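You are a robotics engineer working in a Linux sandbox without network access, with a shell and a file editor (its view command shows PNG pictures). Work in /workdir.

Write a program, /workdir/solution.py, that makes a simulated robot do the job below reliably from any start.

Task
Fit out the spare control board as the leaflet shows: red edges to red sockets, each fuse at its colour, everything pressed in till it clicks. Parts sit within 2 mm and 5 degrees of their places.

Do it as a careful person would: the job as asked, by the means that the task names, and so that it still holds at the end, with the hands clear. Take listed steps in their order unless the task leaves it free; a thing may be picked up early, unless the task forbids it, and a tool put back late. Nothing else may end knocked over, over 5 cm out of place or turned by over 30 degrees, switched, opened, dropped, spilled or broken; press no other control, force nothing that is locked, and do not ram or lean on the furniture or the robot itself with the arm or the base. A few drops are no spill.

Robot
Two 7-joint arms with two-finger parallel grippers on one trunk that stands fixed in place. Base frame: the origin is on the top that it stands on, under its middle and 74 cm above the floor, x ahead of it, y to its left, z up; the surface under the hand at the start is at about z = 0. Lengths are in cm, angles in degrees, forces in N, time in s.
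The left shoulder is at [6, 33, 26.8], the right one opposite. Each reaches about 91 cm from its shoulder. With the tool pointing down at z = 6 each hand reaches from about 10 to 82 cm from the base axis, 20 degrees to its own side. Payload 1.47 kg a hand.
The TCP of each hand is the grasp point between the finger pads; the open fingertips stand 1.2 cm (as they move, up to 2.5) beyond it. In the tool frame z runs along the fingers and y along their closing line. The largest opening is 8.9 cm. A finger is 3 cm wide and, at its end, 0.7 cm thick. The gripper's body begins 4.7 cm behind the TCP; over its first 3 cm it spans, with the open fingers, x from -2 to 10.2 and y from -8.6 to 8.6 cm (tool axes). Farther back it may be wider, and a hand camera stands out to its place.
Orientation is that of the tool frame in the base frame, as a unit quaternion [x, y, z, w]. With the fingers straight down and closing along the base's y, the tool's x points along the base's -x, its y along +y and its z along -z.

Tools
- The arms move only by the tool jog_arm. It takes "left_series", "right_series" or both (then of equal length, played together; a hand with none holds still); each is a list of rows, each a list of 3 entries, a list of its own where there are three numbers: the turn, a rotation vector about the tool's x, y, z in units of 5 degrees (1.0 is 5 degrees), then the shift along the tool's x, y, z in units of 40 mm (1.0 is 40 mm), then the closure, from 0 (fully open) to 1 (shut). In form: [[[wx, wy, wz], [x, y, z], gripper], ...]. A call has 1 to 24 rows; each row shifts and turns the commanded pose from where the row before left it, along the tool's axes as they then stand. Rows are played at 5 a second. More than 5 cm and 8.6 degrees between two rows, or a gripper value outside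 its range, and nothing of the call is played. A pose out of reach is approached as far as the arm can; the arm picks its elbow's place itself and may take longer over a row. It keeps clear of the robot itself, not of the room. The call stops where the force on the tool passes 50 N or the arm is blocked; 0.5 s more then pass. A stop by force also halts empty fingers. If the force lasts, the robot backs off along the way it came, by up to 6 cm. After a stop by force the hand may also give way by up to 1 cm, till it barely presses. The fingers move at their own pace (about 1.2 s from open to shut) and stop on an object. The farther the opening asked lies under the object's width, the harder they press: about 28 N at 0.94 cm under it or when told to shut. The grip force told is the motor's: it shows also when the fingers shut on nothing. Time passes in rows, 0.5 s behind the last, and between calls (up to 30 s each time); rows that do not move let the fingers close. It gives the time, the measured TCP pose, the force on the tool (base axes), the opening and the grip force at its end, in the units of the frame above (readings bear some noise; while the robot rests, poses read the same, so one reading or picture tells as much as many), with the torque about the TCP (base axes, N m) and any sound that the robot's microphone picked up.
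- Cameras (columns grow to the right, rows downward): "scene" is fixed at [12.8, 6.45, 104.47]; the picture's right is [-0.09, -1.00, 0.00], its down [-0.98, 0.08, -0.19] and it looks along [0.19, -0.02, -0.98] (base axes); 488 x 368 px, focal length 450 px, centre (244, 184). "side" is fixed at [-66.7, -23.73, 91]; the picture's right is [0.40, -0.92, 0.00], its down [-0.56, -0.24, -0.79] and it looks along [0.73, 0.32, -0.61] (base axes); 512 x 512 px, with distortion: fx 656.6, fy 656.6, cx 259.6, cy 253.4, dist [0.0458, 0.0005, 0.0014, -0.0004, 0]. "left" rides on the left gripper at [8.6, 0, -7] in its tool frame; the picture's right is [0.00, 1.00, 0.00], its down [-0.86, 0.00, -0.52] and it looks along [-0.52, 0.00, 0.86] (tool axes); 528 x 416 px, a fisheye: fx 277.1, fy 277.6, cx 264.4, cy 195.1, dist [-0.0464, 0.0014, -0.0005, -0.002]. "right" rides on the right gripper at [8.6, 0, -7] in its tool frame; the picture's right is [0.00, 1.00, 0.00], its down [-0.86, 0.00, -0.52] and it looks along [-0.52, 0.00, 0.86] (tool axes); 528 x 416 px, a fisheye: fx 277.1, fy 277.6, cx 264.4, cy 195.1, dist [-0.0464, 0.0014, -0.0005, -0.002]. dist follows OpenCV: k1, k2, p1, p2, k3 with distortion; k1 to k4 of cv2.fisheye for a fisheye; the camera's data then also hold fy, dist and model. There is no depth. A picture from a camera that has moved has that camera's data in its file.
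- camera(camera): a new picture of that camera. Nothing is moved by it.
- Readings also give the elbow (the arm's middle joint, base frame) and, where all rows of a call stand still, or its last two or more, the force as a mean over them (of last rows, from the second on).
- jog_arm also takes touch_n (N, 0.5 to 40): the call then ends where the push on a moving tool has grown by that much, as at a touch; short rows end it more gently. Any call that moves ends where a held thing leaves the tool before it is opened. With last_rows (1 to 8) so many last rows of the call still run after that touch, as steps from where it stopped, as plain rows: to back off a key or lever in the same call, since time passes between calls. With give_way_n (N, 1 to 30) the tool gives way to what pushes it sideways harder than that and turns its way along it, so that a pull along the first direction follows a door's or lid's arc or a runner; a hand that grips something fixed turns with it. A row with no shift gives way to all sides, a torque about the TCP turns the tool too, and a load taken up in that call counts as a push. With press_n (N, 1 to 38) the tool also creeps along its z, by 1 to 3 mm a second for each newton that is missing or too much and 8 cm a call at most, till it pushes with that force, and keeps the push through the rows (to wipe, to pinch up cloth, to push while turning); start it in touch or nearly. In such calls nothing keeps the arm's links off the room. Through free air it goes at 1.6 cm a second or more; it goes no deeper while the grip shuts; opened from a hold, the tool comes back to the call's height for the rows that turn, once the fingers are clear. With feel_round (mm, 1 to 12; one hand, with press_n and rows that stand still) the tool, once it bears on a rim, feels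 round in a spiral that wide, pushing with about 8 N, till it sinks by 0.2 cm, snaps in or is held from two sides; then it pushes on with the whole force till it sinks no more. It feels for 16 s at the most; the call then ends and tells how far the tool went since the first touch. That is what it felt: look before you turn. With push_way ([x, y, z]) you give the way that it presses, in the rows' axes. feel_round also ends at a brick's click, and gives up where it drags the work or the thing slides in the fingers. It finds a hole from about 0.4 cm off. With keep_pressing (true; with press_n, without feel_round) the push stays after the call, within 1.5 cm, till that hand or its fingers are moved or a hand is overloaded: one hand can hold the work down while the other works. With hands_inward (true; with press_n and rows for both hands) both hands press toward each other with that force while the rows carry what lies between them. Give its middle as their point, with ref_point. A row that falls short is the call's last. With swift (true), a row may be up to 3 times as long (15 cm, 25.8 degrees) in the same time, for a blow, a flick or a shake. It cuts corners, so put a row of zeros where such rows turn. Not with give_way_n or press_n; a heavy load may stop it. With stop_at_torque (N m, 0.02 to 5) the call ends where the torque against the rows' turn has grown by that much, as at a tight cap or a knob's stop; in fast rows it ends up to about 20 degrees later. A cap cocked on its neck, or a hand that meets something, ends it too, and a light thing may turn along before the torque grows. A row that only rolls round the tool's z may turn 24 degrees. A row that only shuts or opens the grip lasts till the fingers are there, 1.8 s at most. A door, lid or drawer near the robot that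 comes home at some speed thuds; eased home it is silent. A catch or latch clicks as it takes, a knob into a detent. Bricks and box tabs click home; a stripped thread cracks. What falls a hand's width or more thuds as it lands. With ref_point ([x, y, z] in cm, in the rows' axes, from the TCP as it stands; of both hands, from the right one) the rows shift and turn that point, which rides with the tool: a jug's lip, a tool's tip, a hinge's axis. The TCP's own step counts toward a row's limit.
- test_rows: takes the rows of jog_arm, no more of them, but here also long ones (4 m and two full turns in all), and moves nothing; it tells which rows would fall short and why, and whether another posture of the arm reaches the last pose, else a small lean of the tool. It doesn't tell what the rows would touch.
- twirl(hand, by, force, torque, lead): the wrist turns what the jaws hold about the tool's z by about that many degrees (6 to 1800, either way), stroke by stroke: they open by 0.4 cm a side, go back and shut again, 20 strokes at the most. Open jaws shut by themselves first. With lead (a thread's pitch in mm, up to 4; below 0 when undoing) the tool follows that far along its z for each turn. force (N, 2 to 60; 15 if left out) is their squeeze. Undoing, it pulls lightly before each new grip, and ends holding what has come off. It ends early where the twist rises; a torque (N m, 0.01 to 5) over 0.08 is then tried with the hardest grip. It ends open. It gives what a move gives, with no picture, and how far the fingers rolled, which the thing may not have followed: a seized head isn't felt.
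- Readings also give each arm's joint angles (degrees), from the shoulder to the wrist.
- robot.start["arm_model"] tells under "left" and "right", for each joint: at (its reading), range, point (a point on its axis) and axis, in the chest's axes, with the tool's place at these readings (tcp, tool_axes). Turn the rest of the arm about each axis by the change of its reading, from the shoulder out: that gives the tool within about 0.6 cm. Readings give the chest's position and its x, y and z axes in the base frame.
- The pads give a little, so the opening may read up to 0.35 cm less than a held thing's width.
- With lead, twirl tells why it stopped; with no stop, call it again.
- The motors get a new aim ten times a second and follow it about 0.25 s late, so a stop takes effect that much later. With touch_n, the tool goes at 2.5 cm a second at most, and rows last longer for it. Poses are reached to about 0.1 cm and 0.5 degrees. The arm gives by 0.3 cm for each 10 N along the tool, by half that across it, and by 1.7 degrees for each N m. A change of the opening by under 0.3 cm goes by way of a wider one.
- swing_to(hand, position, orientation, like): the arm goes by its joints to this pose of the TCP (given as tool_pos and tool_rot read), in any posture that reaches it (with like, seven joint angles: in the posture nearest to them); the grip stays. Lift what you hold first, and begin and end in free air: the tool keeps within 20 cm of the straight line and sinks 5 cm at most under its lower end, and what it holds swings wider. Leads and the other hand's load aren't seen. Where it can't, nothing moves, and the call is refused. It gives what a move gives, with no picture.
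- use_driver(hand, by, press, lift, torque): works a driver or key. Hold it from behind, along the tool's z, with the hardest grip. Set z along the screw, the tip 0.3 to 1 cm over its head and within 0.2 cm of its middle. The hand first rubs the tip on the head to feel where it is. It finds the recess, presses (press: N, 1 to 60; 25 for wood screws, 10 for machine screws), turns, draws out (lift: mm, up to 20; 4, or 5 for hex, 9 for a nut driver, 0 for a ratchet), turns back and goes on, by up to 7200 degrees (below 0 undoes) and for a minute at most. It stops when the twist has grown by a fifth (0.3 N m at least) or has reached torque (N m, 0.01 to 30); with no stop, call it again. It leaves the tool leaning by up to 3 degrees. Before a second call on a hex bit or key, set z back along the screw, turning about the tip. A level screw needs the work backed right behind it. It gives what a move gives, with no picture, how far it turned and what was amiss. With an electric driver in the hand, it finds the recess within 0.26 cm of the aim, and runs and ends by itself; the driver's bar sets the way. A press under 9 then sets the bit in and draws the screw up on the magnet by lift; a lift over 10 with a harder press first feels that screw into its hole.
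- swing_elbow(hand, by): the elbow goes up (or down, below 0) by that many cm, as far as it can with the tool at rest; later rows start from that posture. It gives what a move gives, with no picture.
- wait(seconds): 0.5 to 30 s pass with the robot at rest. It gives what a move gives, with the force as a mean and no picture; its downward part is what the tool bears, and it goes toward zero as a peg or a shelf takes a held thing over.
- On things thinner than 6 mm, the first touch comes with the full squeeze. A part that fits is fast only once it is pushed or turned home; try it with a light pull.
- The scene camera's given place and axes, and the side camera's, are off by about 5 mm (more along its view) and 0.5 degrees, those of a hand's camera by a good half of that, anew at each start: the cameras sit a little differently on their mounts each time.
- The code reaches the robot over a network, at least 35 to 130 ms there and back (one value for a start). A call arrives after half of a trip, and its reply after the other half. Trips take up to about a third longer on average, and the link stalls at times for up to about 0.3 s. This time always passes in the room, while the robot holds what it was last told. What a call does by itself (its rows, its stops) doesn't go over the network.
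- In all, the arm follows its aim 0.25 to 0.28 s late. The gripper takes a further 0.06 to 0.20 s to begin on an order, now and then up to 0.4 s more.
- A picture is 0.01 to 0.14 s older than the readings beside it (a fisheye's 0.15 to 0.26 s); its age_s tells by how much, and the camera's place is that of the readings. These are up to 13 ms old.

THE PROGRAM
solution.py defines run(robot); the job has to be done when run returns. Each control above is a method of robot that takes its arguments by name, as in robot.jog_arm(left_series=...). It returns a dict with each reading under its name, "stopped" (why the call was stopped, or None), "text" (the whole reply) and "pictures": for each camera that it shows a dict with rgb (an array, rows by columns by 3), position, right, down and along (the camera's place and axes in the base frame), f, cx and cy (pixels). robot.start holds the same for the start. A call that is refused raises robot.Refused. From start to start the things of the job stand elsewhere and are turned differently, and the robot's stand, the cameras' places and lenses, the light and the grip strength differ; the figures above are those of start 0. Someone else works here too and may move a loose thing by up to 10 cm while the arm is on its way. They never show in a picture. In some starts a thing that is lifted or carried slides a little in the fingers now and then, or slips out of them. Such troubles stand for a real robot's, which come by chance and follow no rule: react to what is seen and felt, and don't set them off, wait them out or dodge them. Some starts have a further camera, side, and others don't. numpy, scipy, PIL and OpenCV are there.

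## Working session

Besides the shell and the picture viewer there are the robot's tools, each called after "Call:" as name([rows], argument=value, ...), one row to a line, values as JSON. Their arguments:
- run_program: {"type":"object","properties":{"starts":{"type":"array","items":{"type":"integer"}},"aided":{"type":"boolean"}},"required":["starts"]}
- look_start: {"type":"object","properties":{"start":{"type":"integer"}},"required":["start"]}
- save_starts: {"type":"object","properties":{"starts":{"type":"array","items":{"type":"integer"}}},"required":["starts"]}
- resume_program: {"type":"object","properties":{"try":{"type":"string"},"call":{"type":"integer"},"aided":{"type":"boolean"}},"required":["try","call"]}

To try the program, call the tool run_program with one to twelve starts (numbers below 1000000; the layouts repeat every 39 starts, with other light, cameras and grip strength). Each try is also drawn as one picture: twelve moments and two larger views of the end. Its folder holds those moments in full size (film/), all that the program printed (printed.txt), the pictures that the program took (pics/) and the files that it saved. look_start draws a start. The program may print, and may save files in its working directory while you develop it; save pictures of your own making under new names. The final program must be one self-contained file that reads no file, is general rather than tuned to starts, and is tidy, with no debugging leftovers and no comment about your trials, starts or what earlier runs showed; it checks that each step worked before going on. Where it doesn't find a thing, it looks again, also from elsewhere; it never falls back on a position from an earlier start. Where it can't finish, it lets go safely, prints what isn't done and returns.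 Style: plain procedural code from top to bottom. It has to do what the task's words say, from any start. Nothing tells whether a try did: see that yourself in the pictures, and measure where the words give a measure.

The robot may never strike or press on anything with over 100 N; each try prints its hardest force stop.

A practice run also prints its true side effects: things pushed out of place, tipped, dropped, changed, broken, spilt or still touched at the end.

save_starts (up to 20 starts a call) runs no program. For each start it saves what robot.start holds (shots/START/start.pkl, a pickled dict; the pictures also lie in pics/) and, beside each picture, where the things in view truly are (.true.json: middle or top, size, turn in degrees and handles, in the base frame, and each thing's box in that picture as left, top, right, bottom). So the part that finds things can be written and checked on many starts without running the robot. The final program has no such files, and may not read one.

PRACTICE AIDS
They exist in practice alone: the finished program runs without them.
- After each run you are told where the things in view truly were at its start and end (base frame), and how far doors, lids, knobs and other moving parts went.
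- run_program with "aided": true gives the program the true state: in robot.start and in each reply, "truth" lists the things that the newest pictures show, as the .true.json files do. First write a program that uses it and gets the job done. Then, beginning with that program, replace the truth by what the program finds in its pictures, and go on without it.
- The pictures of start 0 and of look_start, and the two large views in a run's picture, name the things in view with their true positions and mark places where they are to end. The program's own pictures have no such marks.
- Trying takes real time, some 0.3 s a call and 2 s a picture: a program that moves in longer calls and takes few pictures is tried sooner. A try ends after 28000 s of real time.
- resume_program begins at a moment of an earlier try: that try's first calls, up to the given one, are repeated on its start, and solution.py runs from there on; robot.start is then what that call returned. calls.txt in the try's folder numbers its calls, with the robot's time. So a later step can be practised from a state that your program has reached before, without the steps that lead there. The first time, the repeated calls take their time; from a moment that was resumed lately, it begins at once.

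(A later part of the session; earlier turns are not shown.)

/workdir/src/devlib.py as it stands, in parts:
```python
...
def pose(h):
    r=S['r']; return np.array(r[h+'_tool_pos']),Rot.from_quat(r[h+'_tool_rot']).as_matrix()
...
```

```bash
cd /workdir; cut -c1-600 runs/004*/printed.txt; ls runs/004*/ | tr '\n' ' '
```

```text
right move [ 30. -25.  32.] err [-0.28 -0.1  -0.04] [0. 0. 0.] stop None F [0.6, 0.4, -0.2] gap 8.89 q [30.7, -46.2, -7.9, 139.1, -5.7, 86.8, -154.5] t 2.5 []
left move [36.1  14.85  8.  ] err [ 0.06  0.1  -0.1 ] [ 0.153  0.206 -0.036] stop None F [-1.6, -0.3, -0.3] gap 8.91 q [-34.4, -15.3, 67.7, 151.1, 23.6, 37.6, 173.3] t 4.9 []
{'stopped': None, 'text': "left hand would fall short: row 1 (row 1: the arm would meet the robot's body; short by 0.1 cm and 137.0 degrees; another posture of the arm reaches the last pose)", 'left hand would fall short': "row 1 (row 1: the arm would meet the robot's body; short by 0.1 cm and 137.0 degrees; another posture of the arm reaches the last pose)", 'pictures': {}}
left hand would fall short: row 1 (row 1: the arm is stretched; short by 50.0 cm and 0.0 degrees; no clear posture reaches the last pose from here)
(0, 0, 0) [-0.004  0.076  0.   ] [36.19 15.02  7.9 ] [0.174, 0.985, 0.0, -0.002] 6.0
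(0, 0, 0) [0. 0. 0.] [36.19 15.02  7.9 ] [0.174, 0.985, 0.0, -0.002] 6.8
(0.05, 0, 0) [-0.021 -0.088 -0.02 ] [36.18 14.93  7.92] [0.175, 0.985, 0.0, -0.002] 7.5
(0.05, 0, 0) [ 0.094 -0.034  0.02 ] [36.08 14.93  7.9 ] [0.175, 0.985, 0.0, -0.002] 8.3
(0.05, 0, 0) [ 0.085  0.001 -0.01 ] [36.   14.96  7.91] [0.175, 0.985, 0.0, -0.002] 9.1
(-0.05, 0, 0) [-0.048 -0.046 -0.09 ] [36.03 14.9   8.  ] [0.174, 0.985, 0.0, -0.002] 9.9
(-0.05, 0, 0) [-0.064  0.087  0.02 ] [36.12 14.96  7.98] [0.174, 0.985, 0.0, -0.002] 10.7
(-0.05, 0, 0) [ 0.009 -0.035  0.   ] [36.1  14.93  7.98] [0.175, 0.985, 0.0, -0.002] 11.5
(0, 0.02, 0) [-0.019  0.007 -0.   ] [36.12 14.93  7.98] [0.174, 0.985, 0.0, -0.002] 12.3
(0, 0.02, 0) [0.013 0.006 0.   ] [36.11 14.94  7.98] [0.174, 0.985, 0.0, -0.002] 13.1
(0, 0.02, 0) [0. 0. 0.] [36.11 14.94  7.98] [0.174, 0.985, 0.0, -0.002] 13.8
(0, 0, 0.1) [-0.013 -0.006  0.1  ] [36.12 14.93  7.88] [0.174, 0.985, 0.0, -0.002] 14.6
(0, 0, -0.1) [0.003 0.009 0.   ] [36.12 14.94  7.88] [0.174, 0.985, 0.0, -0.002] 15.4
(1, 0, 0) [ 1.032 -0.004 -0.116] [35.15 15.29  8.  ] [0.174, 0.985, 0.0, -0.002] 16.2
(-1, 0, 0) [-0.875 -0.064  0.107] [35.95 14.93  7.89] [0.175, 0.985, 0.0, -0.003] 17.1
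(0, 1, 0) [-0.014  1.124 -0.021] [36.35 15.98  7.91] [0.174, 0.985, 0.0, -0.002] 17.9
(0, -1, 0) [-0.121 -1.031  0.02 ] [36.11 14.97  7.89] [0.174, 0.985, 0.0, -0.002] 18.8
(0, 0, -1) [ 0.014  0.027 -0.99 ] [36.11 15.    8.88] [0.174, 0.985, 0.0, -0.001] 19.7
(0, 0, 1) [-0.02   0.039  1.05 ] [36.14 15.03  7.83] [0.174, 0.985, 0.0, -0.003] 20.5
[36.14, 15.02, 7.85]
time 25.3792622089386
left grip 0.25 gap 6.67 force 0.0 t 23.4 [36.14, 15.02, 7.85]
left grip 0.5 gap 4.48 force 0.0 t 24.6 [36.14, 15.01, 7.85]
left grip 0.7 gap 2.67 force 0.1 t 25.9 [36.14, 15.02, 7.84]
left grip 0.8 gap 1.79 force 0.1 t 27.0 [36.14, 15.01, 7.84]
left grip 0.9 gap 0.81 force 0.0 t 28.2 [36.11, 15.03, 7.86]
left grip 1.0 gap 0.02 force 22.5 t 29.3 [36.11, 15.03, 7.86]
left grip 0 gap 8.88 force 0.1 t 31.4 [36.11, 15.03, 7.85]
left move [28. 12. 22.] err [ 5.7   2.06 -9.89] [  0.087  -0.262 -76.446] stop None F [0.1, -0.3, 0.1] gap 8.88 q [-50.0, -78.6, 72.7, 146.3, 69.5, 89.7, 175.5] t 33.0 []
swing refused it found no way there; nothing moved
right move [25.944 12.178  7.08 ] err [  3.686 -37.368  24.84 ] [-75.261  59.518  58.719] stop stopped in row 1 (right hand): the arm was blocked (forearm on something outside); the commanded pose is now the measured one F [-0.2, -0.6, 0.1] gap 8.89 q [72.5, -58.2, -30.8, 137.5, -26.2, 96.2, -127.6] t 35.5 []
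right grip 0 gap 8.89 force 0.0 t 37.1 [29.53, -25.27, 31.92]
right grip 0.5 gap 4.47 force 0.1 t 38.8 [29.52, -25.27, 31.91]
right grip 0.78 gap 1.98 force 0.1 t 40.0 [29.52, -25.27, 31.91]
right grip 0.95 gap 0.38 force 0.0 t 41.3 [29.52, -25.27, 31.9]
right grip 1 gap 0.0 force 22.5 t 42.7 [29.52, -25.27, 31.9]
right move [16.222  9.834  7.043] err [ 2.538 -6.944  4.837] [-0.115  0.    -0.   ] stop None F [0.2, -0.6, 0.9] gap 0.0 q [96.2, -7.6, -25.7, 144.2, -5.2, 43.1, -105.2] t 45.4 []
right move [16.222  9.834  7.043] err [ 1.728 -4.204  2.597] [-56.881 -27.096  55.522] stop stopped in row 10 (right hand): the arm was blocked (forearm on something outside); the commanded pose is now the measured one F [0.8, -0.6, -0.2] gap 0.0 q [155.6, -43.5, -84.8, 166.6, 38.5, -29.9, -121.7] t 48.7 []
right move [25.944 12.178  7.08 ] err [-7.434 -6.328  2.55 ] [-55.957 -26.828  53.663] stop stopped in row 2 (right hand): the arm was blocked (forearm on something outside); the commanded pose is now the measured one F [-1.5, -0.2, -0.4] gap 0.0 q [156.6, -42.9, -88.1, 167.3, 31.2, -31.9, -115.6] t 50.4 []
right grip 0 gap 8.87 force 0.1 t 52.4 [18.51, 5.84, 9.61]
right grip 0.5 gap 4.41 force 0.1 t 54.1 [18.5, 5.84, 9.61]
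right grip 0.78 gap 1.92 force 0.1 t 55.3 [18.5, 5.84, 9.6]
right grip 0.95 gap 0.42 force 0.1 t 56.6 [18.5, 5.84, 9.6]
right grip 1 gap 0.0 force 23.0 t 57.7 [18.5, 5.84, 9.6]
right move [16.222  9.834  7.043] err [ 0.208 -0.324  0.207] [-0.021 -0.058  0.138] stop None F [0.2, 0.4, 0.2] gap 0.0 q [175.3, -56.9, -97.5, 159.4, 38.6, -45.3, -126.5] t 58.8 []
time 79.05194997787476
calls.txt film film.png pics printed.txt solution.py v000_left_m.pkl v001_left_m.pkl v002_left_m.pkl v003_left_m.pkl v004_left_m.pkl v005_left_m.pkl v006_left_m.pkl v007_left_g0.25.pkl v008_left_g0.5.pkl v009_left_g0.7.pkl v010_left_g0.8.pkl v011_left_g0.9.pkl v012_left_g1.0.pkl v013_left_g0.pkl v014_left_f0_0.pkl v015_left_f0_0.5.pkl v016_left_f0_0.78.pkl v017_left_f0_0.95.pkl v018_left_f0_1.pkl v019_left_f1_0.pkl v020_left_f1_0.5.pkl v021_left_f1_0.78.pkl v022_left_f1_0.95.pkl v023_left_f1_1.pkl v024_scene_.pkl 
```

```bash
cd /workdir
cat > src/geom.py <<'E'
# ---------------------------------------------------------------- geometry

UP = np.array([0.0, 0.0, 1.0])
POINT_DOWN = np.diag([-1.0, 1.0, -1.0])


def unit(v):
    return np.asarray(v, float) / (np.linalg.norm(v) + 1e-12)


def turn(axis, degrees):
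    axis = np.eye(3)["xyz".index(axis)] if isinstance(axis, str) else unit(axis)
    return cv2.Rodrigues(axis * np.radians(degrees))[0]


def frame(rot=None, pos=(0, 0, 0)):
    T = np.eye(4)
    T[:3, :3] = np.eye(3) if rot is None else rot
    T[:3, 3] = pos
    return T


def inverse(T):
    return frame(T[:3, :3].T, -T[:3, :3].T @ T[:3, 3])


def apply(T, points):
    return np.asarray(points, float) @ T[:3, :3].T + T[:3, 3]


def shifted(T, by):
    return frame(T[:3, :3], T[:3, 3] + by)


def rotation_vector(rot):
    return Rotation.from_matrix(rot).as_rotvec()


def nudged(T, step):
    """T shifted by step[:3] and turned about its own origin by step[3:], both in the outer axes."""
    return frame(cv2.Rodrigues(np.array(step[3:], float))[0] @ T[:3, :3], T[:3, 3] + step[:3])


def difference(A, B):
    """The step that nudges B onto A."""
    return np.r_[A[:3, 3] - B[:3, 3], rotation_vector(A[:3, :3] @ B[:3, :3].T)]


def apart(A, B):
    step = difference(A, B)
    return np.linalg.norm(step[:3]), np.degrees(np.linalg.norm(step[3:]))


def heading(T, axis=0):
    return np.degrees(np.arctan2(T[1, axis], T[0, axis]))


# ---------------------------------------------------------------- cameras


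def camera_frame(picture):
    u, _, vt = np.linalg.svd(np.column_stack([picture["right"], picture["down"], picture["along"]]))
    return frame(u @ vt, picture["position"])


def lens_of(picture):
    return {"f": np.array([picture["f"], picture.get("fy", picture["f"])]),
            "centre": np.array([picture["cx"], picture["cy"]]),
            "dist": np.array(picture.get("dist", np.zeros(5)), float),
            "fisheye": picture.get("model") == "fisheye"}


def project(lens, points):
    """Pixels of points given in the camera's frame."""
    points = np.asarray(points, float)
    k = lens["dist"]
    if lens["fisheye"]:
        radius = np.hypot(points[..., 0], points[..., 1]) + 1e-9
        angle = np.minimum(np.arctan2(radius, points[..., 2]), 1.45)
        a2 = angle * angle
        scale = angle * (1 + a2 * (k[0] + a2 * (k[1] + a2 * (k[2] + a2 * k[3])))) / radius
        flat = points[..., :2] * scale[..., None]
    else:
        flat = points[..., :2] / np.maximum(points[..., 2:], 1e-3)
        r2 = np.minimum((flat ** 2).sum(-1, keepdims=True), 4.0)
        flat = flat * (1 + r2 * (k[0] + r2 * k[1]))
    return flat * lens["f"] + lens["centre"]


def rays(lens, pixels):
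    """Unit directions, in the camera's frame, through these pixels."""
    flat = (np.asarray(pixels, float) - lens["centre"]) / lens["f"]
    radius = np.hypot(flat[..., 0], flat[..., 1]) + 1e-9
    k = lens["dist"] if lens["fisheye"] else np.r_[lens["dist"][:2], 0, 0]
    a = radius
    for _ in range(6):
        a2 = np.minimum(a * a, 2.2)
        a = radius / (1 + a2 * (k[0] + a2 * (k[1] + a2 * (k[2] + a2 * k[3]))))
    angle = a if lens["fisheye"] else np.arctan(a)
    return np.concatenate([flat * (np.sin(angle) / radius)[..., None], np.cos(angle)[..., None]], -1)
E
cat > tmp/k1.py <<'E'
import numpy as np,cv2,pickle
from scipy.spatial.transform import Rotation
exec(open('src/geom.py').read())
np.set_printoptions(precision=2,suppress=True)
st=pickle.load(open('shots/0/start.pkl','rb'))
for h in('left','right'):
    m=st['arm_model'][h]
    P=np.array(m['point']);A=np.array(m['axis']);T=np.eye(4)
    for i in range(7):
        print(h,i,apply(T,P[i]),T[:3,:3]@A[i])
        R=turn(A[i],-m['at'][i]); T=T@frame(R,P[i]-R@P[i])
    print(T@frame(np.array(m['tool_axes']).T,m['tcp']))
ims=[]
for s,c in ((0,'side'),(3,'scene'),(7,'scene'),(2,'scene')):
    st=pickle.load(open(f'shots/{s}/start.pkl','rb')); p=st['pictures'][c]
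    im=cv2.resize(p['rgb'][:,:,::-1],None,fx=1.7,fy=1.7); C=inverse(camera_frame(p)); L=lens_of(p)
    def dot(x,col):
        u=project(L,apply(C,x))*1.7; cv2.circle(im,(int(u[0]),int(u[1])),2,col,-1)
    for z in range(0,100,5): dot([0,0,z],(0,0,255))
    for x in range(-15,16,5): dot([x,0,0],(0,255,0)); dot([0,x,0],(255,0,0))
    for h in('left','right'):
        for q in st['arm_model'][h]['point']: dot(np.array(q)+[0,0,26.8],(255,0,255))
    ims.append(cv2.copyMakeBorder(im,0,871-im.shape[0],0,871-im.shape[1],0))
cv2.imwrite('tmp/a.png',np.vstack([np.hstack(ims[:2]),np.hstack(ims[2:])[:630]]))
E
python3 tmp/k1.py
```

```text
left 0 [ 6. 33.  0.] [ 0.  0. -1.]
left 1 [ 6. 33.  0.] [0. 1. 0.]
left 2 [ 6.  33.  29.3] [-0. -0. -1.]
left 3 [11.25 33.   29.31] [ 0.  1. -0.]
left 4 [ 3.51 33.   63.56] [-0. -0. -1.]
left 5 [ 3.51 33.   63.56] [ 0.  1. -0.]
left 6 [-4.09 33.   73.26] [-0. -0. -1.]
[[-1.   -0.    0.   -4.09]
 [ 0.   -1.    0.   33.  ]
 [ 0.    0.    1.   88.24]
 [ 0.    0.    0.    1.  ]]
right 0 [  6. -33.   0.] [0. 0. 1.]
right 1 [  6. -33.   0.] [-0.  1.  0.]
right 2 [  6.  -33.   29.3] [-0. -0.  1.]
right 3 [ 11.25 -33.    29.3 ] [-0.  1. -0.]
right 4 [  3.5  -33.    63.55] [-0.  0.  1.]
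right 5 [  3.5  -33.    63.55] [-0.  1. -0.]
right 6 [ -4.1  -33.    73.25] [ 0. -0.  1.]
[[ -1.     0.     0.    -4.1 ]
 [ -0.    -1.    -0.   -33.  ]
 [  0.    -0.     1.    88.23]
 [  0.     0.     0.     1.  ]]
```

View /workdir/tmp/a.png

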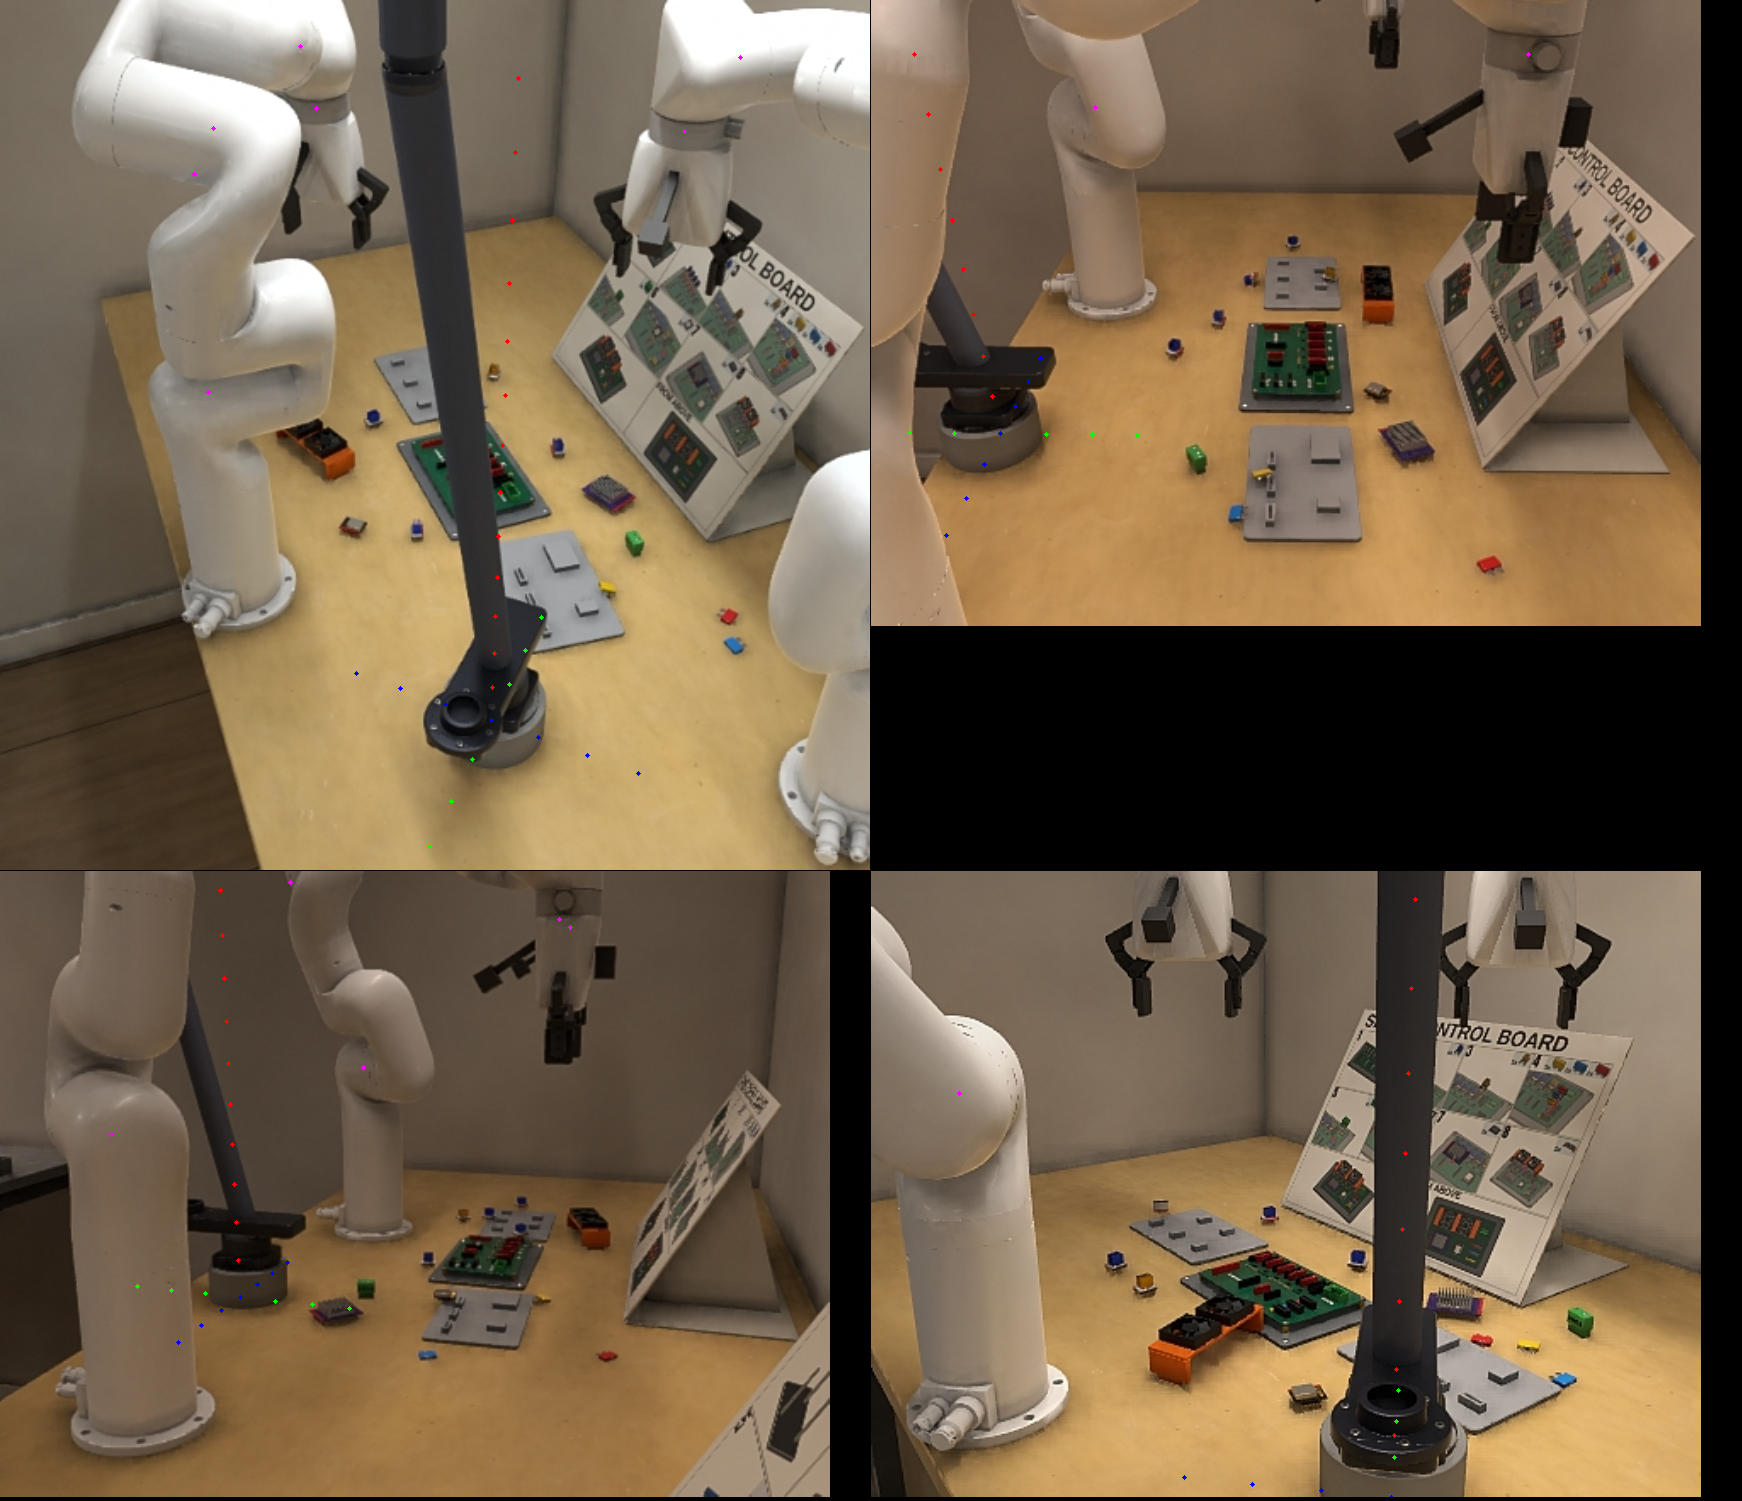

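View /workdir/runs/004_start0/film.png

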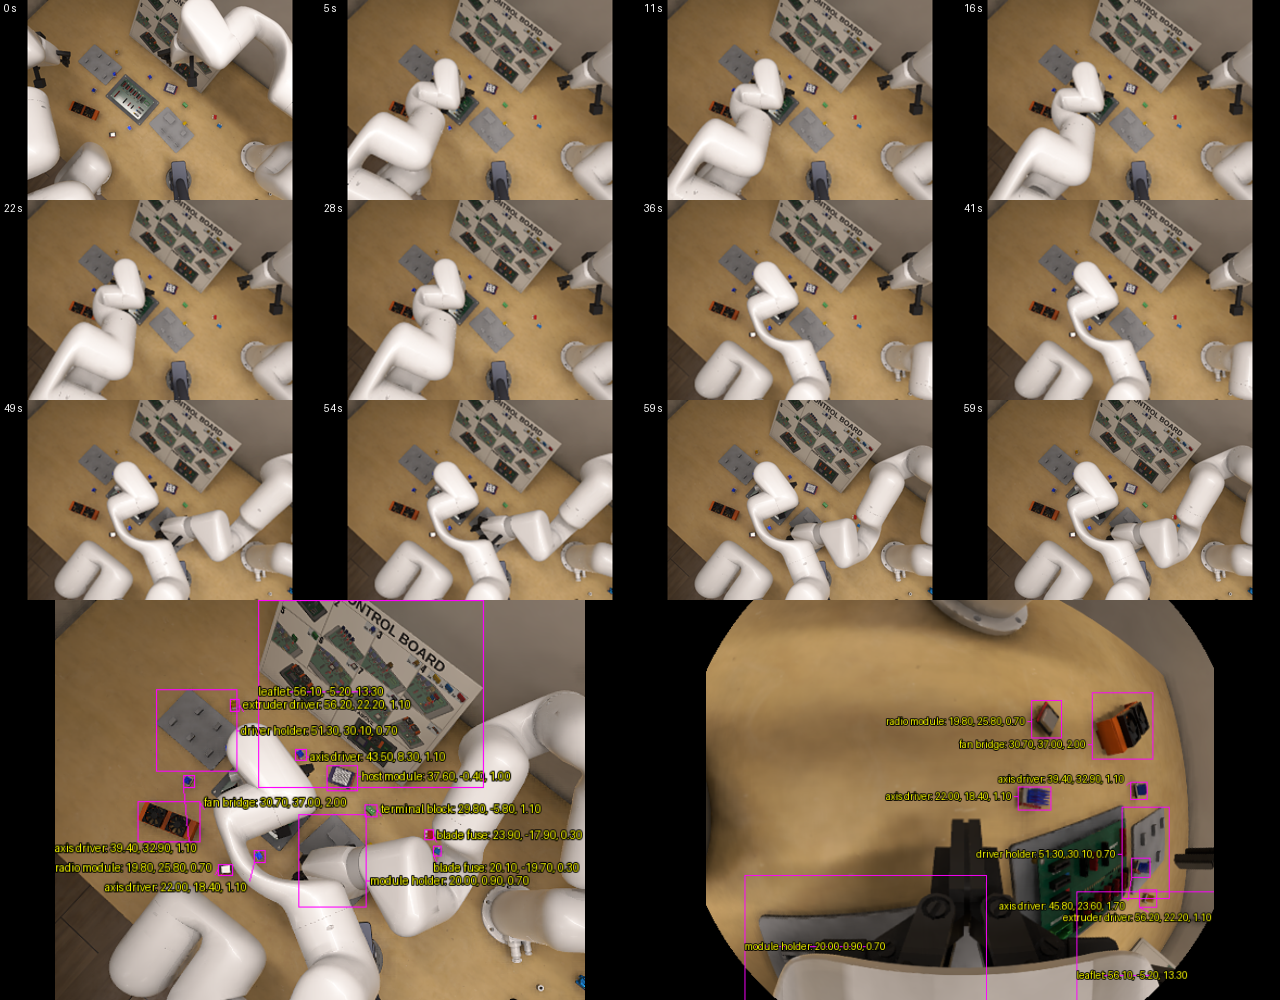

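```bash
cd /workdir; cat > tmp/k2.py <<'E'
import numpy as np,cv2,pickle
from scipy.spatial.transform import Rotation
exec(open('src/geom.py').read())
ims=[]
B={0:(36.1,14.85,-135),7:(30,21,-90),3:(35,16,-90),12:(20,21,-90),25:(29.1,7.8,-135),2:(32.5,11.3,-135)}
for s,c in ((0,'side'),(0,'scene'),(7,'scene'),(7,'side'),(12,'side'),(12,'scene'),(25,'side'),(2,'side')):
    st=pickle.load(open(f'shots/{s}/start.pkl','rb')); p=st['pictures'][c]
    C=inverse(camera_frame(p)); L=lens_of(p); b=B[s]; Tb=frame(turn('z',b[2]),[b[0],b[1],0])
    X,Y=np.meshgrid(np.arange(-90,130,.25),np.arange(55,-55,-.25))
    P=apply(C@Tb,np.dstack([X,Y,0*X])); u=project(L,P).astype(np.float32)
    im=cv2.remap(p['rgb'][:,:,::-1],u[...,0],u[...,1],cv2.INTER_LINEAR)
    for x in range(-80,130,20):
        for y in range(-40,60,20): cv2.drawMarker(im,(int((x+90)*4),int((55-y)*4)),(0,0,255) if x or y else (255,0,0),0,5)
    for q in([6,33,0],[6,-33,0],[0,0,0]):
        q=apply(inverse(Tb),q); cv2.circle(im,(int((q[0]+90)*4),int((55-q[1])*4)),20,(255,0,255))
    ims.append(im)
cv2.imwrite('tmp/a.png',np.vstack([np.hstack(ims[i:i+2]) for i in (0,2,4,6)]))
E
python3 tmp/k2.py
```

```text
(no output)
```

View /workdir/tmp/a.png

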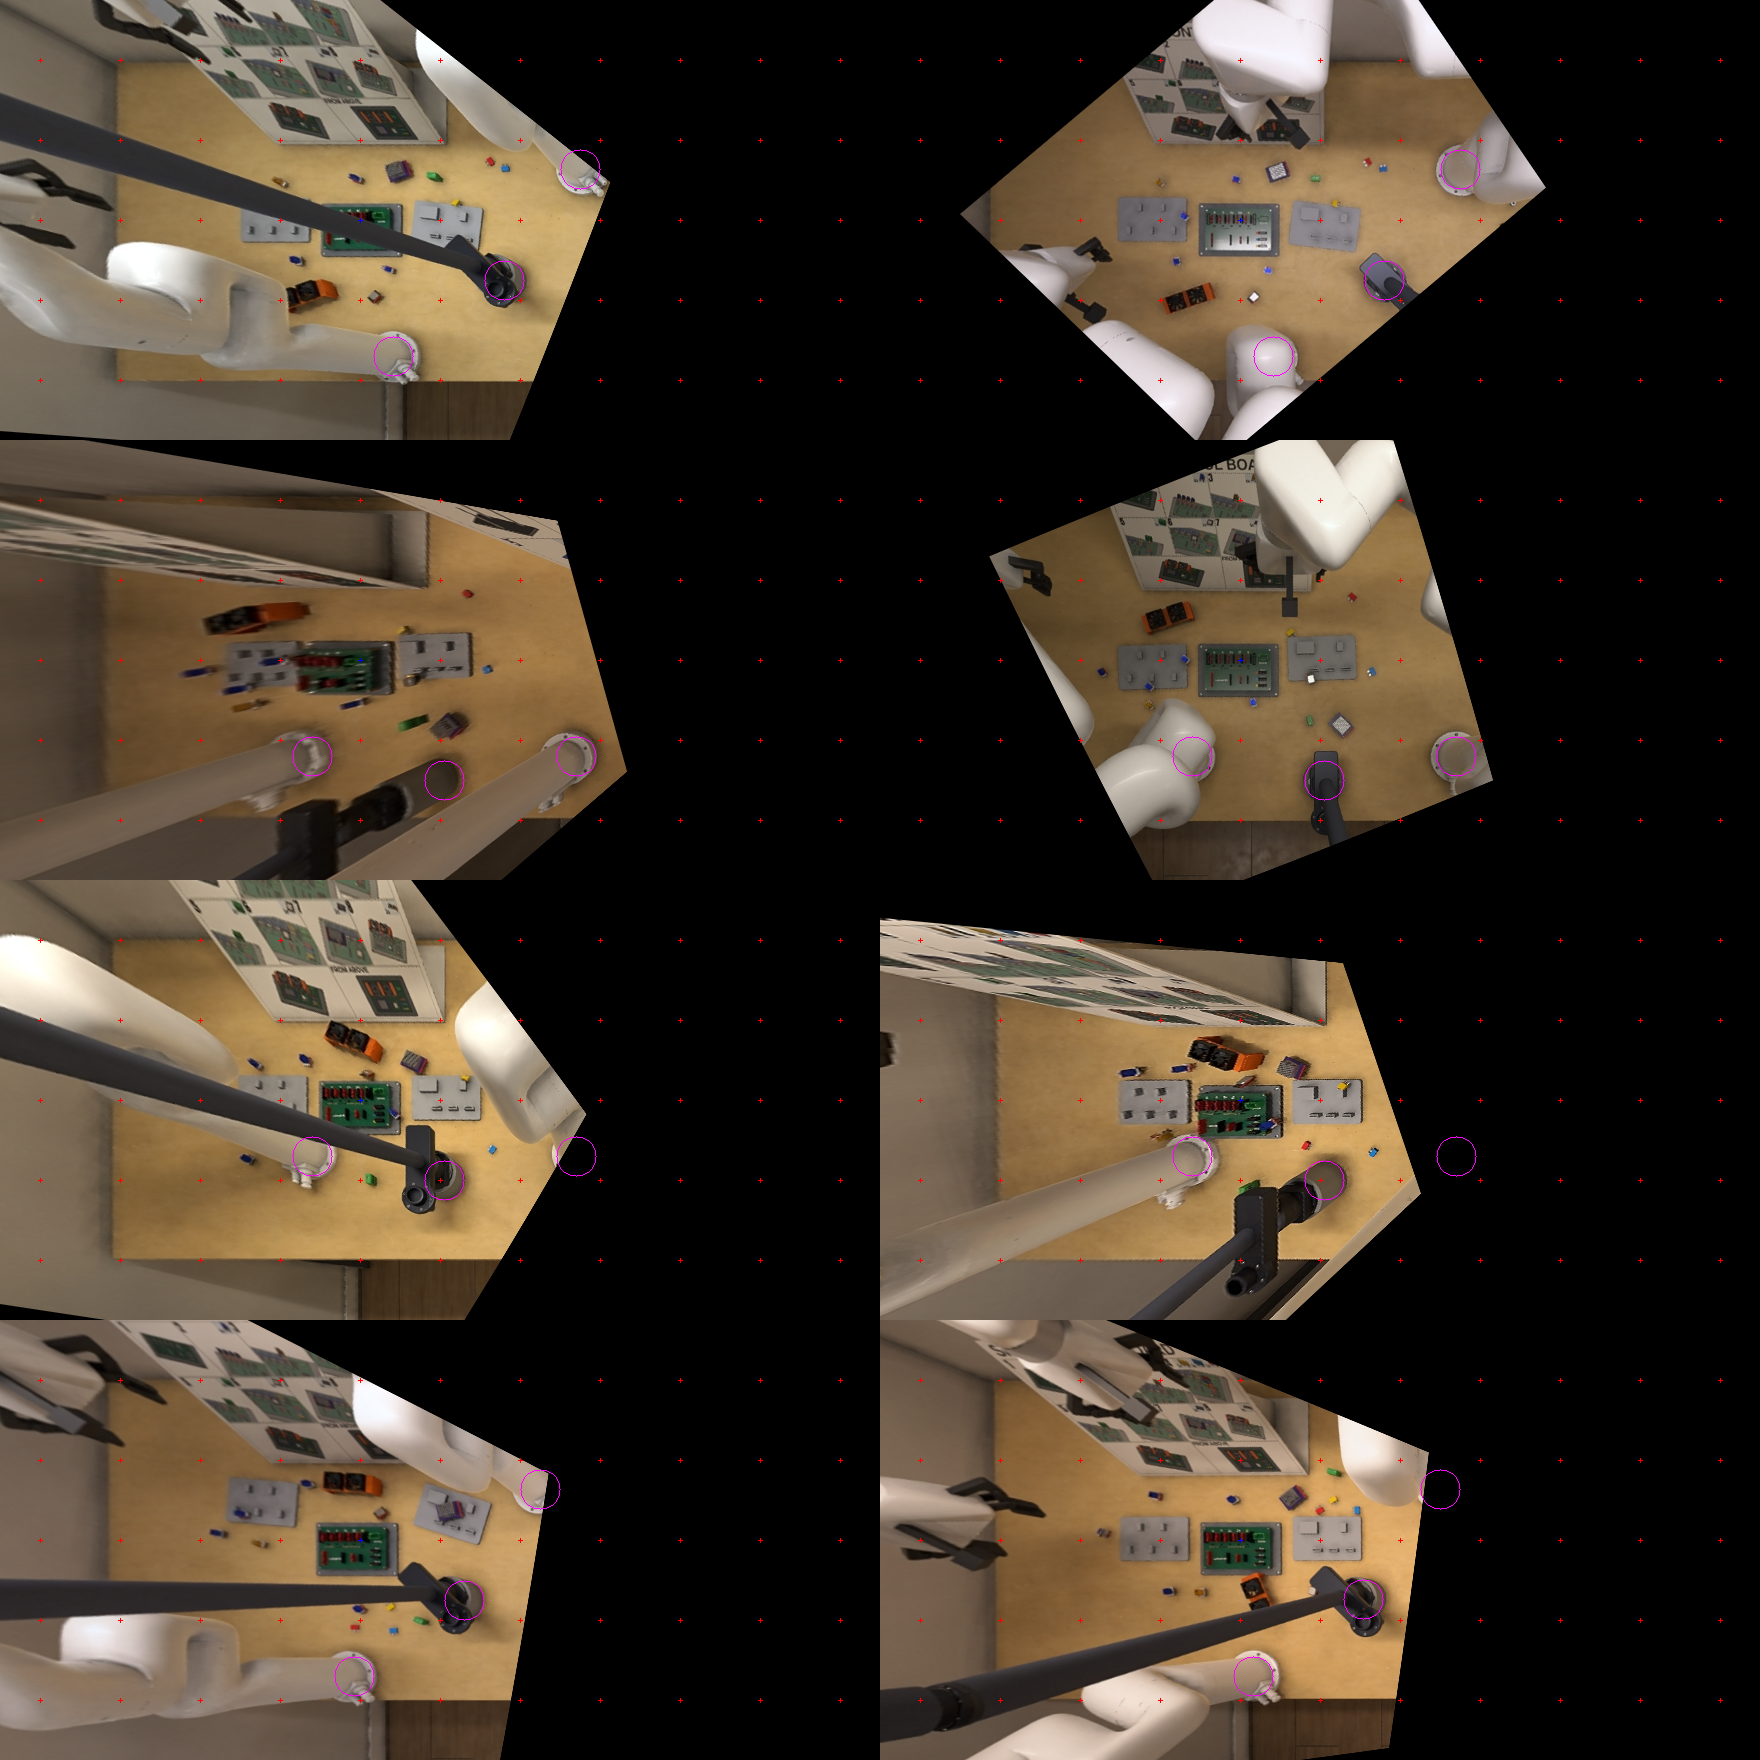

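```bash
cd /workdir
cat > src/arm.py <<'E'
# ---------------------------------------------------------------- arms: kinematics and clearance

HANDS = ("left", "right")
# Balls (link, x, y, z, radius) that cover an arm standing straight up, measured from its shoulder.
ARM_BALLS = np.array([
    [2, 0, 0, 12, 6.0], [2, 0, 6, 0, 6.0], [2, 0, 5, 8, 6.0], [3, 0, 0, 20, 5.6], [3, 4, 0, 28, 6.0],
    [4, 5.3, -7, 29.3, 5.5], [4, 2, -5, 34, 5.5], [4, -2.5, 0, 39, 5.0], [4, -2.5, 0, 45, 4.6],
    [5, -2.5, 3, 50, 4.6], [5, -2.5, 6.5, 55, 3.8], [5, -2.5, 7, 59, 3.8], [5, -2.5, 7, 63.5, 4.2],
    [6, -2.5, 0, 63.5, 4.8], [6, -6.5, 0, 63.5, 4.8], [6, -10.1, 0, 63, 4.8], [6, -10.1, 0, 69, 4.4]])
# Balls (x, y, z, radius) that cover the gripper's body and camera, in the tool frame.
HAND_BALLS = np.array([
    [0, 0, -15, 4.4], [0, 0, -11, 4.2], [0, 3.2, -8, 3.0], [0, -3.2, -8, 3.0], [0, 0, -7.7, 3.0],
    [8.6, 0, -7, 2.2], [6, 0, -9.5, 1.6], [-5, 0, -12, 2.8],
    [0, 6.3, -5.5, 2.2], [0, -6.3, -5.5, 2.2]])
TRUNK_BALLS = np.array([[0, 0, 3, 6], [4, 0, 9, 3.8], [-1, 0, 9, 5], [-6, 0, 9, 5]]
                       + [[-0.2 * (z - 10), 0, z, 3.0] for z in range(14, 95, 4)], float)


def read_arm_model(hand):
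    """Joint axes and tool frame of the arm standing straight up, in the base frame."""
    model = state["readings"]["arm_model"][hand]
    chest = frame(np.array(state["readings"]["chest axes"]).T, state["readings"]["chest position"])
    points, axes, T = [], [], chest
    for point, axis, angle in zip(np.array(model["point"]), np.array(model["axis"]), model["at"]):
        points.append(apply(T, point))
        axes.append(unit(T[:3, :3] @ axis))
        rot = turn(axis, -angle)
        T = T @ frame(rot, point - rot @ point)
    u, _, vt = np.linalg.svd(np.array(model["tool_axes"]).T)
    tool = T @ frame(u @ vt, model["tcp"])
    axes = np.array(axes)
    cross = np.cross(np.eye(3)[None], axes[:, None, :])
    links = np.r_[ARM_BALLS[:, 0], np.full(len(HAND_BALLS), 7)].astype(int) - 1
    centres = np.vstack([ARM_BALLS[:, 1:4] + points[0], apply(tool, HAND_BALLS[:, :3])])
    column = [np.r_[points[0][:2], z, 6.3] for z in (0, 6, 12, 18, 24, 28)]
    return {"points": np.array(points), "axes": axes, "cross": cross, "cross2": cross @ cross, "tool": tool,
            "range": np.array(model["range"]), "links": links, "centres": centres,
            "radii": np.r_[ARM_BALLS[:, 4], HAND_BALLS[:, 3]], "column": np.array(column)}


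def link_frames(hand, joints):
    """For postures (n, 7): turns (n, 7, 3, 3) and shifts (n, 7, 3) of the links from the straight arm."""
    arm = state["arms"][hand]
    a = np.radians(np.atleast_2d(joints))[..., None, None]
    own = np.eye(3) + np.sin(a) * arm["cross"] + (1 - np.cos(a)) * arm["cross2"]
    shift = arm["points"] - (own @ arm["points"][..., None])[..., 0]
    for i in range(1, 7):
        shift[:, i] = shift[:, i - 1] + (own[:, i - 1] @ shift[:, i, :, None])[..., 0]
        own[:, i] = own[:, i - 1] @ own[:, i]
    return own, shift


def tool_frames(hand, joints):
    rot, shift = link_frames(hand, joints)
    T = np.tile(np.eye(4), (len(rot), 1, 1))
    T[:, :3, :3], T[:, :3, 3] = rot[:, 6], shift[:, 6]
    return T @ state["arms"][hand]["tool"]


def solve_postures(hand, goals, seeds, rounds=30):
    """Postures near the seeds (n, 7) that put the tool at the goals, and which of them get there."""
    arm = state["arms"][hand]
    q = np.array(seeds, float).reshape(-1, 7)
    goals = np.broadcast_to(goals, (len(q), 4, 4))
    reached = np.zeros(len(q), bool)
    todo = np.arange(len(q))
    for _ in range(rounds):
        rot, shift = link_frames(hand, q[todo])
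        tip = rot[:, 6] @ arm["tool"][:3, 3] + shift[:, 6]
        rest = goals[todo, :3, :3] @ (rot[:, 6] @ arm["tool"][:3, :3]).transpose(0, 2, 1)
        error = np.hstack([(goals[todo, :3, 3] - tip) / 30, rotation_vector(rest)])
        size = np.linalg.norm(error, axis=1)
        reached[todo] = size < 0.002
        axes = (rot @ arm["axes"][..., None])[..., 0]
        points = (rot @ arm["points"][..., None])[..., 0] + shift
        J = np.concatenate([np.cross(axes, tip[:, None] - points) / 30, axes], 2)
        error *= np.minimum(1, 0.6 / (size + 1e-9))[:, None]
        step = J @ np.linalg.solve(J.transpose(0, 2, 1) @ J + 0.003 * np.eye(6), error[..., None])
        moved = q[todo] + np.degrees(step[..., 0])
        moved[:, ::2] = (moved[:, ::2] + 180) % 360 - 180
        moved[:, 1::2] = np.clip(moved[:, 1::2], arm["range"][1::2, 0], arm["range"][1::2, 1])
        q[todo] = moved
        todo = todo[size >= 0.002]
        if not len(todo):
            break
    return q, reached & (joint_margin(hand, q) > 0)


def joint_margin(hand, joints):
    limits = state["arms"][hand]["range"]
    return np.minimum(joints - limits[:, 0], limits[:, 1] - joints).min(-1)


def arm_balls(hand, joints):
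    arm = state["arms"][hand]
    rot, shift = link_frames(hand, joints)
    return (rot[:, arm["links"]] @ arm["centres"][..., None])[..., 0] + shift[:, arm["links"]]
E
cat > tmp/k3.py <<'E'
import numpy as np,cv2,pickle
from scipy.spatial.transform import Rotation
exec(open('src/geom.py').read());exec(open('src/arm.py').read())
ims=[]
for s,c in ((0,'side'),(3,'scene'),(5,'scene'),(1,'scene')):
    st=pickle.load(open(f'shots/{s}/start.pkl','rb')); p=st['pictures'][c]
    state={'readings':st}; state['arms']={h:read_arm_model(h) for h in HANDS}
    im=cv2.resize(p['rgb'][:,:,::-1],None,fx=1.6,fy=1.6); C=inverse(camera_frame(p)); L=lens_of(p)
    def ball(x,r,col):
        x=apply(C,x);u=project(L,x)*1.6; cv2.circle(im,(int(u[0]),int(u[1])),int(r*L['f'][0]*1.6/x[2]),col,1)
    for b in TRUNK_BALLS: ball(b[:3],b[3],(0,255,0))
    for h in HANDS:
        print(tool_frames(h,st[h+'_joint angles'])[0,:3,3],st[h+'_tool_pos'])
        A=state['arms'][h]
        for x,r,l in zip(arm_balls(h,st[h+'_joint angles'])[0],A['radii'],A['links']): ball(x,r,[0,(0,0,255),(255,0,0),(0,160,0),(255,0,255),(0,128,255),(255,128,0)][l])
    ims.append(cv2.copyMakeBorder(im,0,820-im.shape[0],0,820-im.shape[1],0))
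cv2.imwrite('tmp/a.png',np.vstack([np.hstack(ims[:2])[:620],np.hstack(ims[2:])[:590]]))
E
python3 tmp/k3.py
```

```text
[43.56193936 40.50743799 25.72208817] [43.62, 40.45, 25.79]
[39.02584554 -3.52838536 32.05057268] [38.99, -3.51, 32.05]
[44.25856025 47.66148359 32.10412315] [44.22, 47.71, 32.1]
[51.57738028  1.53810217 24.93018123] [51.61, 1.56, 24.92]
[35.77959036 29.34179971 32.48631731] [35.77, 29.35, 32.51]
[38.45418319 -7.37772951 33.41336068] [38.46, -7.37, 33.43]
[47.12464708 44.17615212 27.56052344] [47.13, 44.2, 27.59]
[49.78431057  0.23466749 32.89499601] [49.76, 0.27, 32.89]
```

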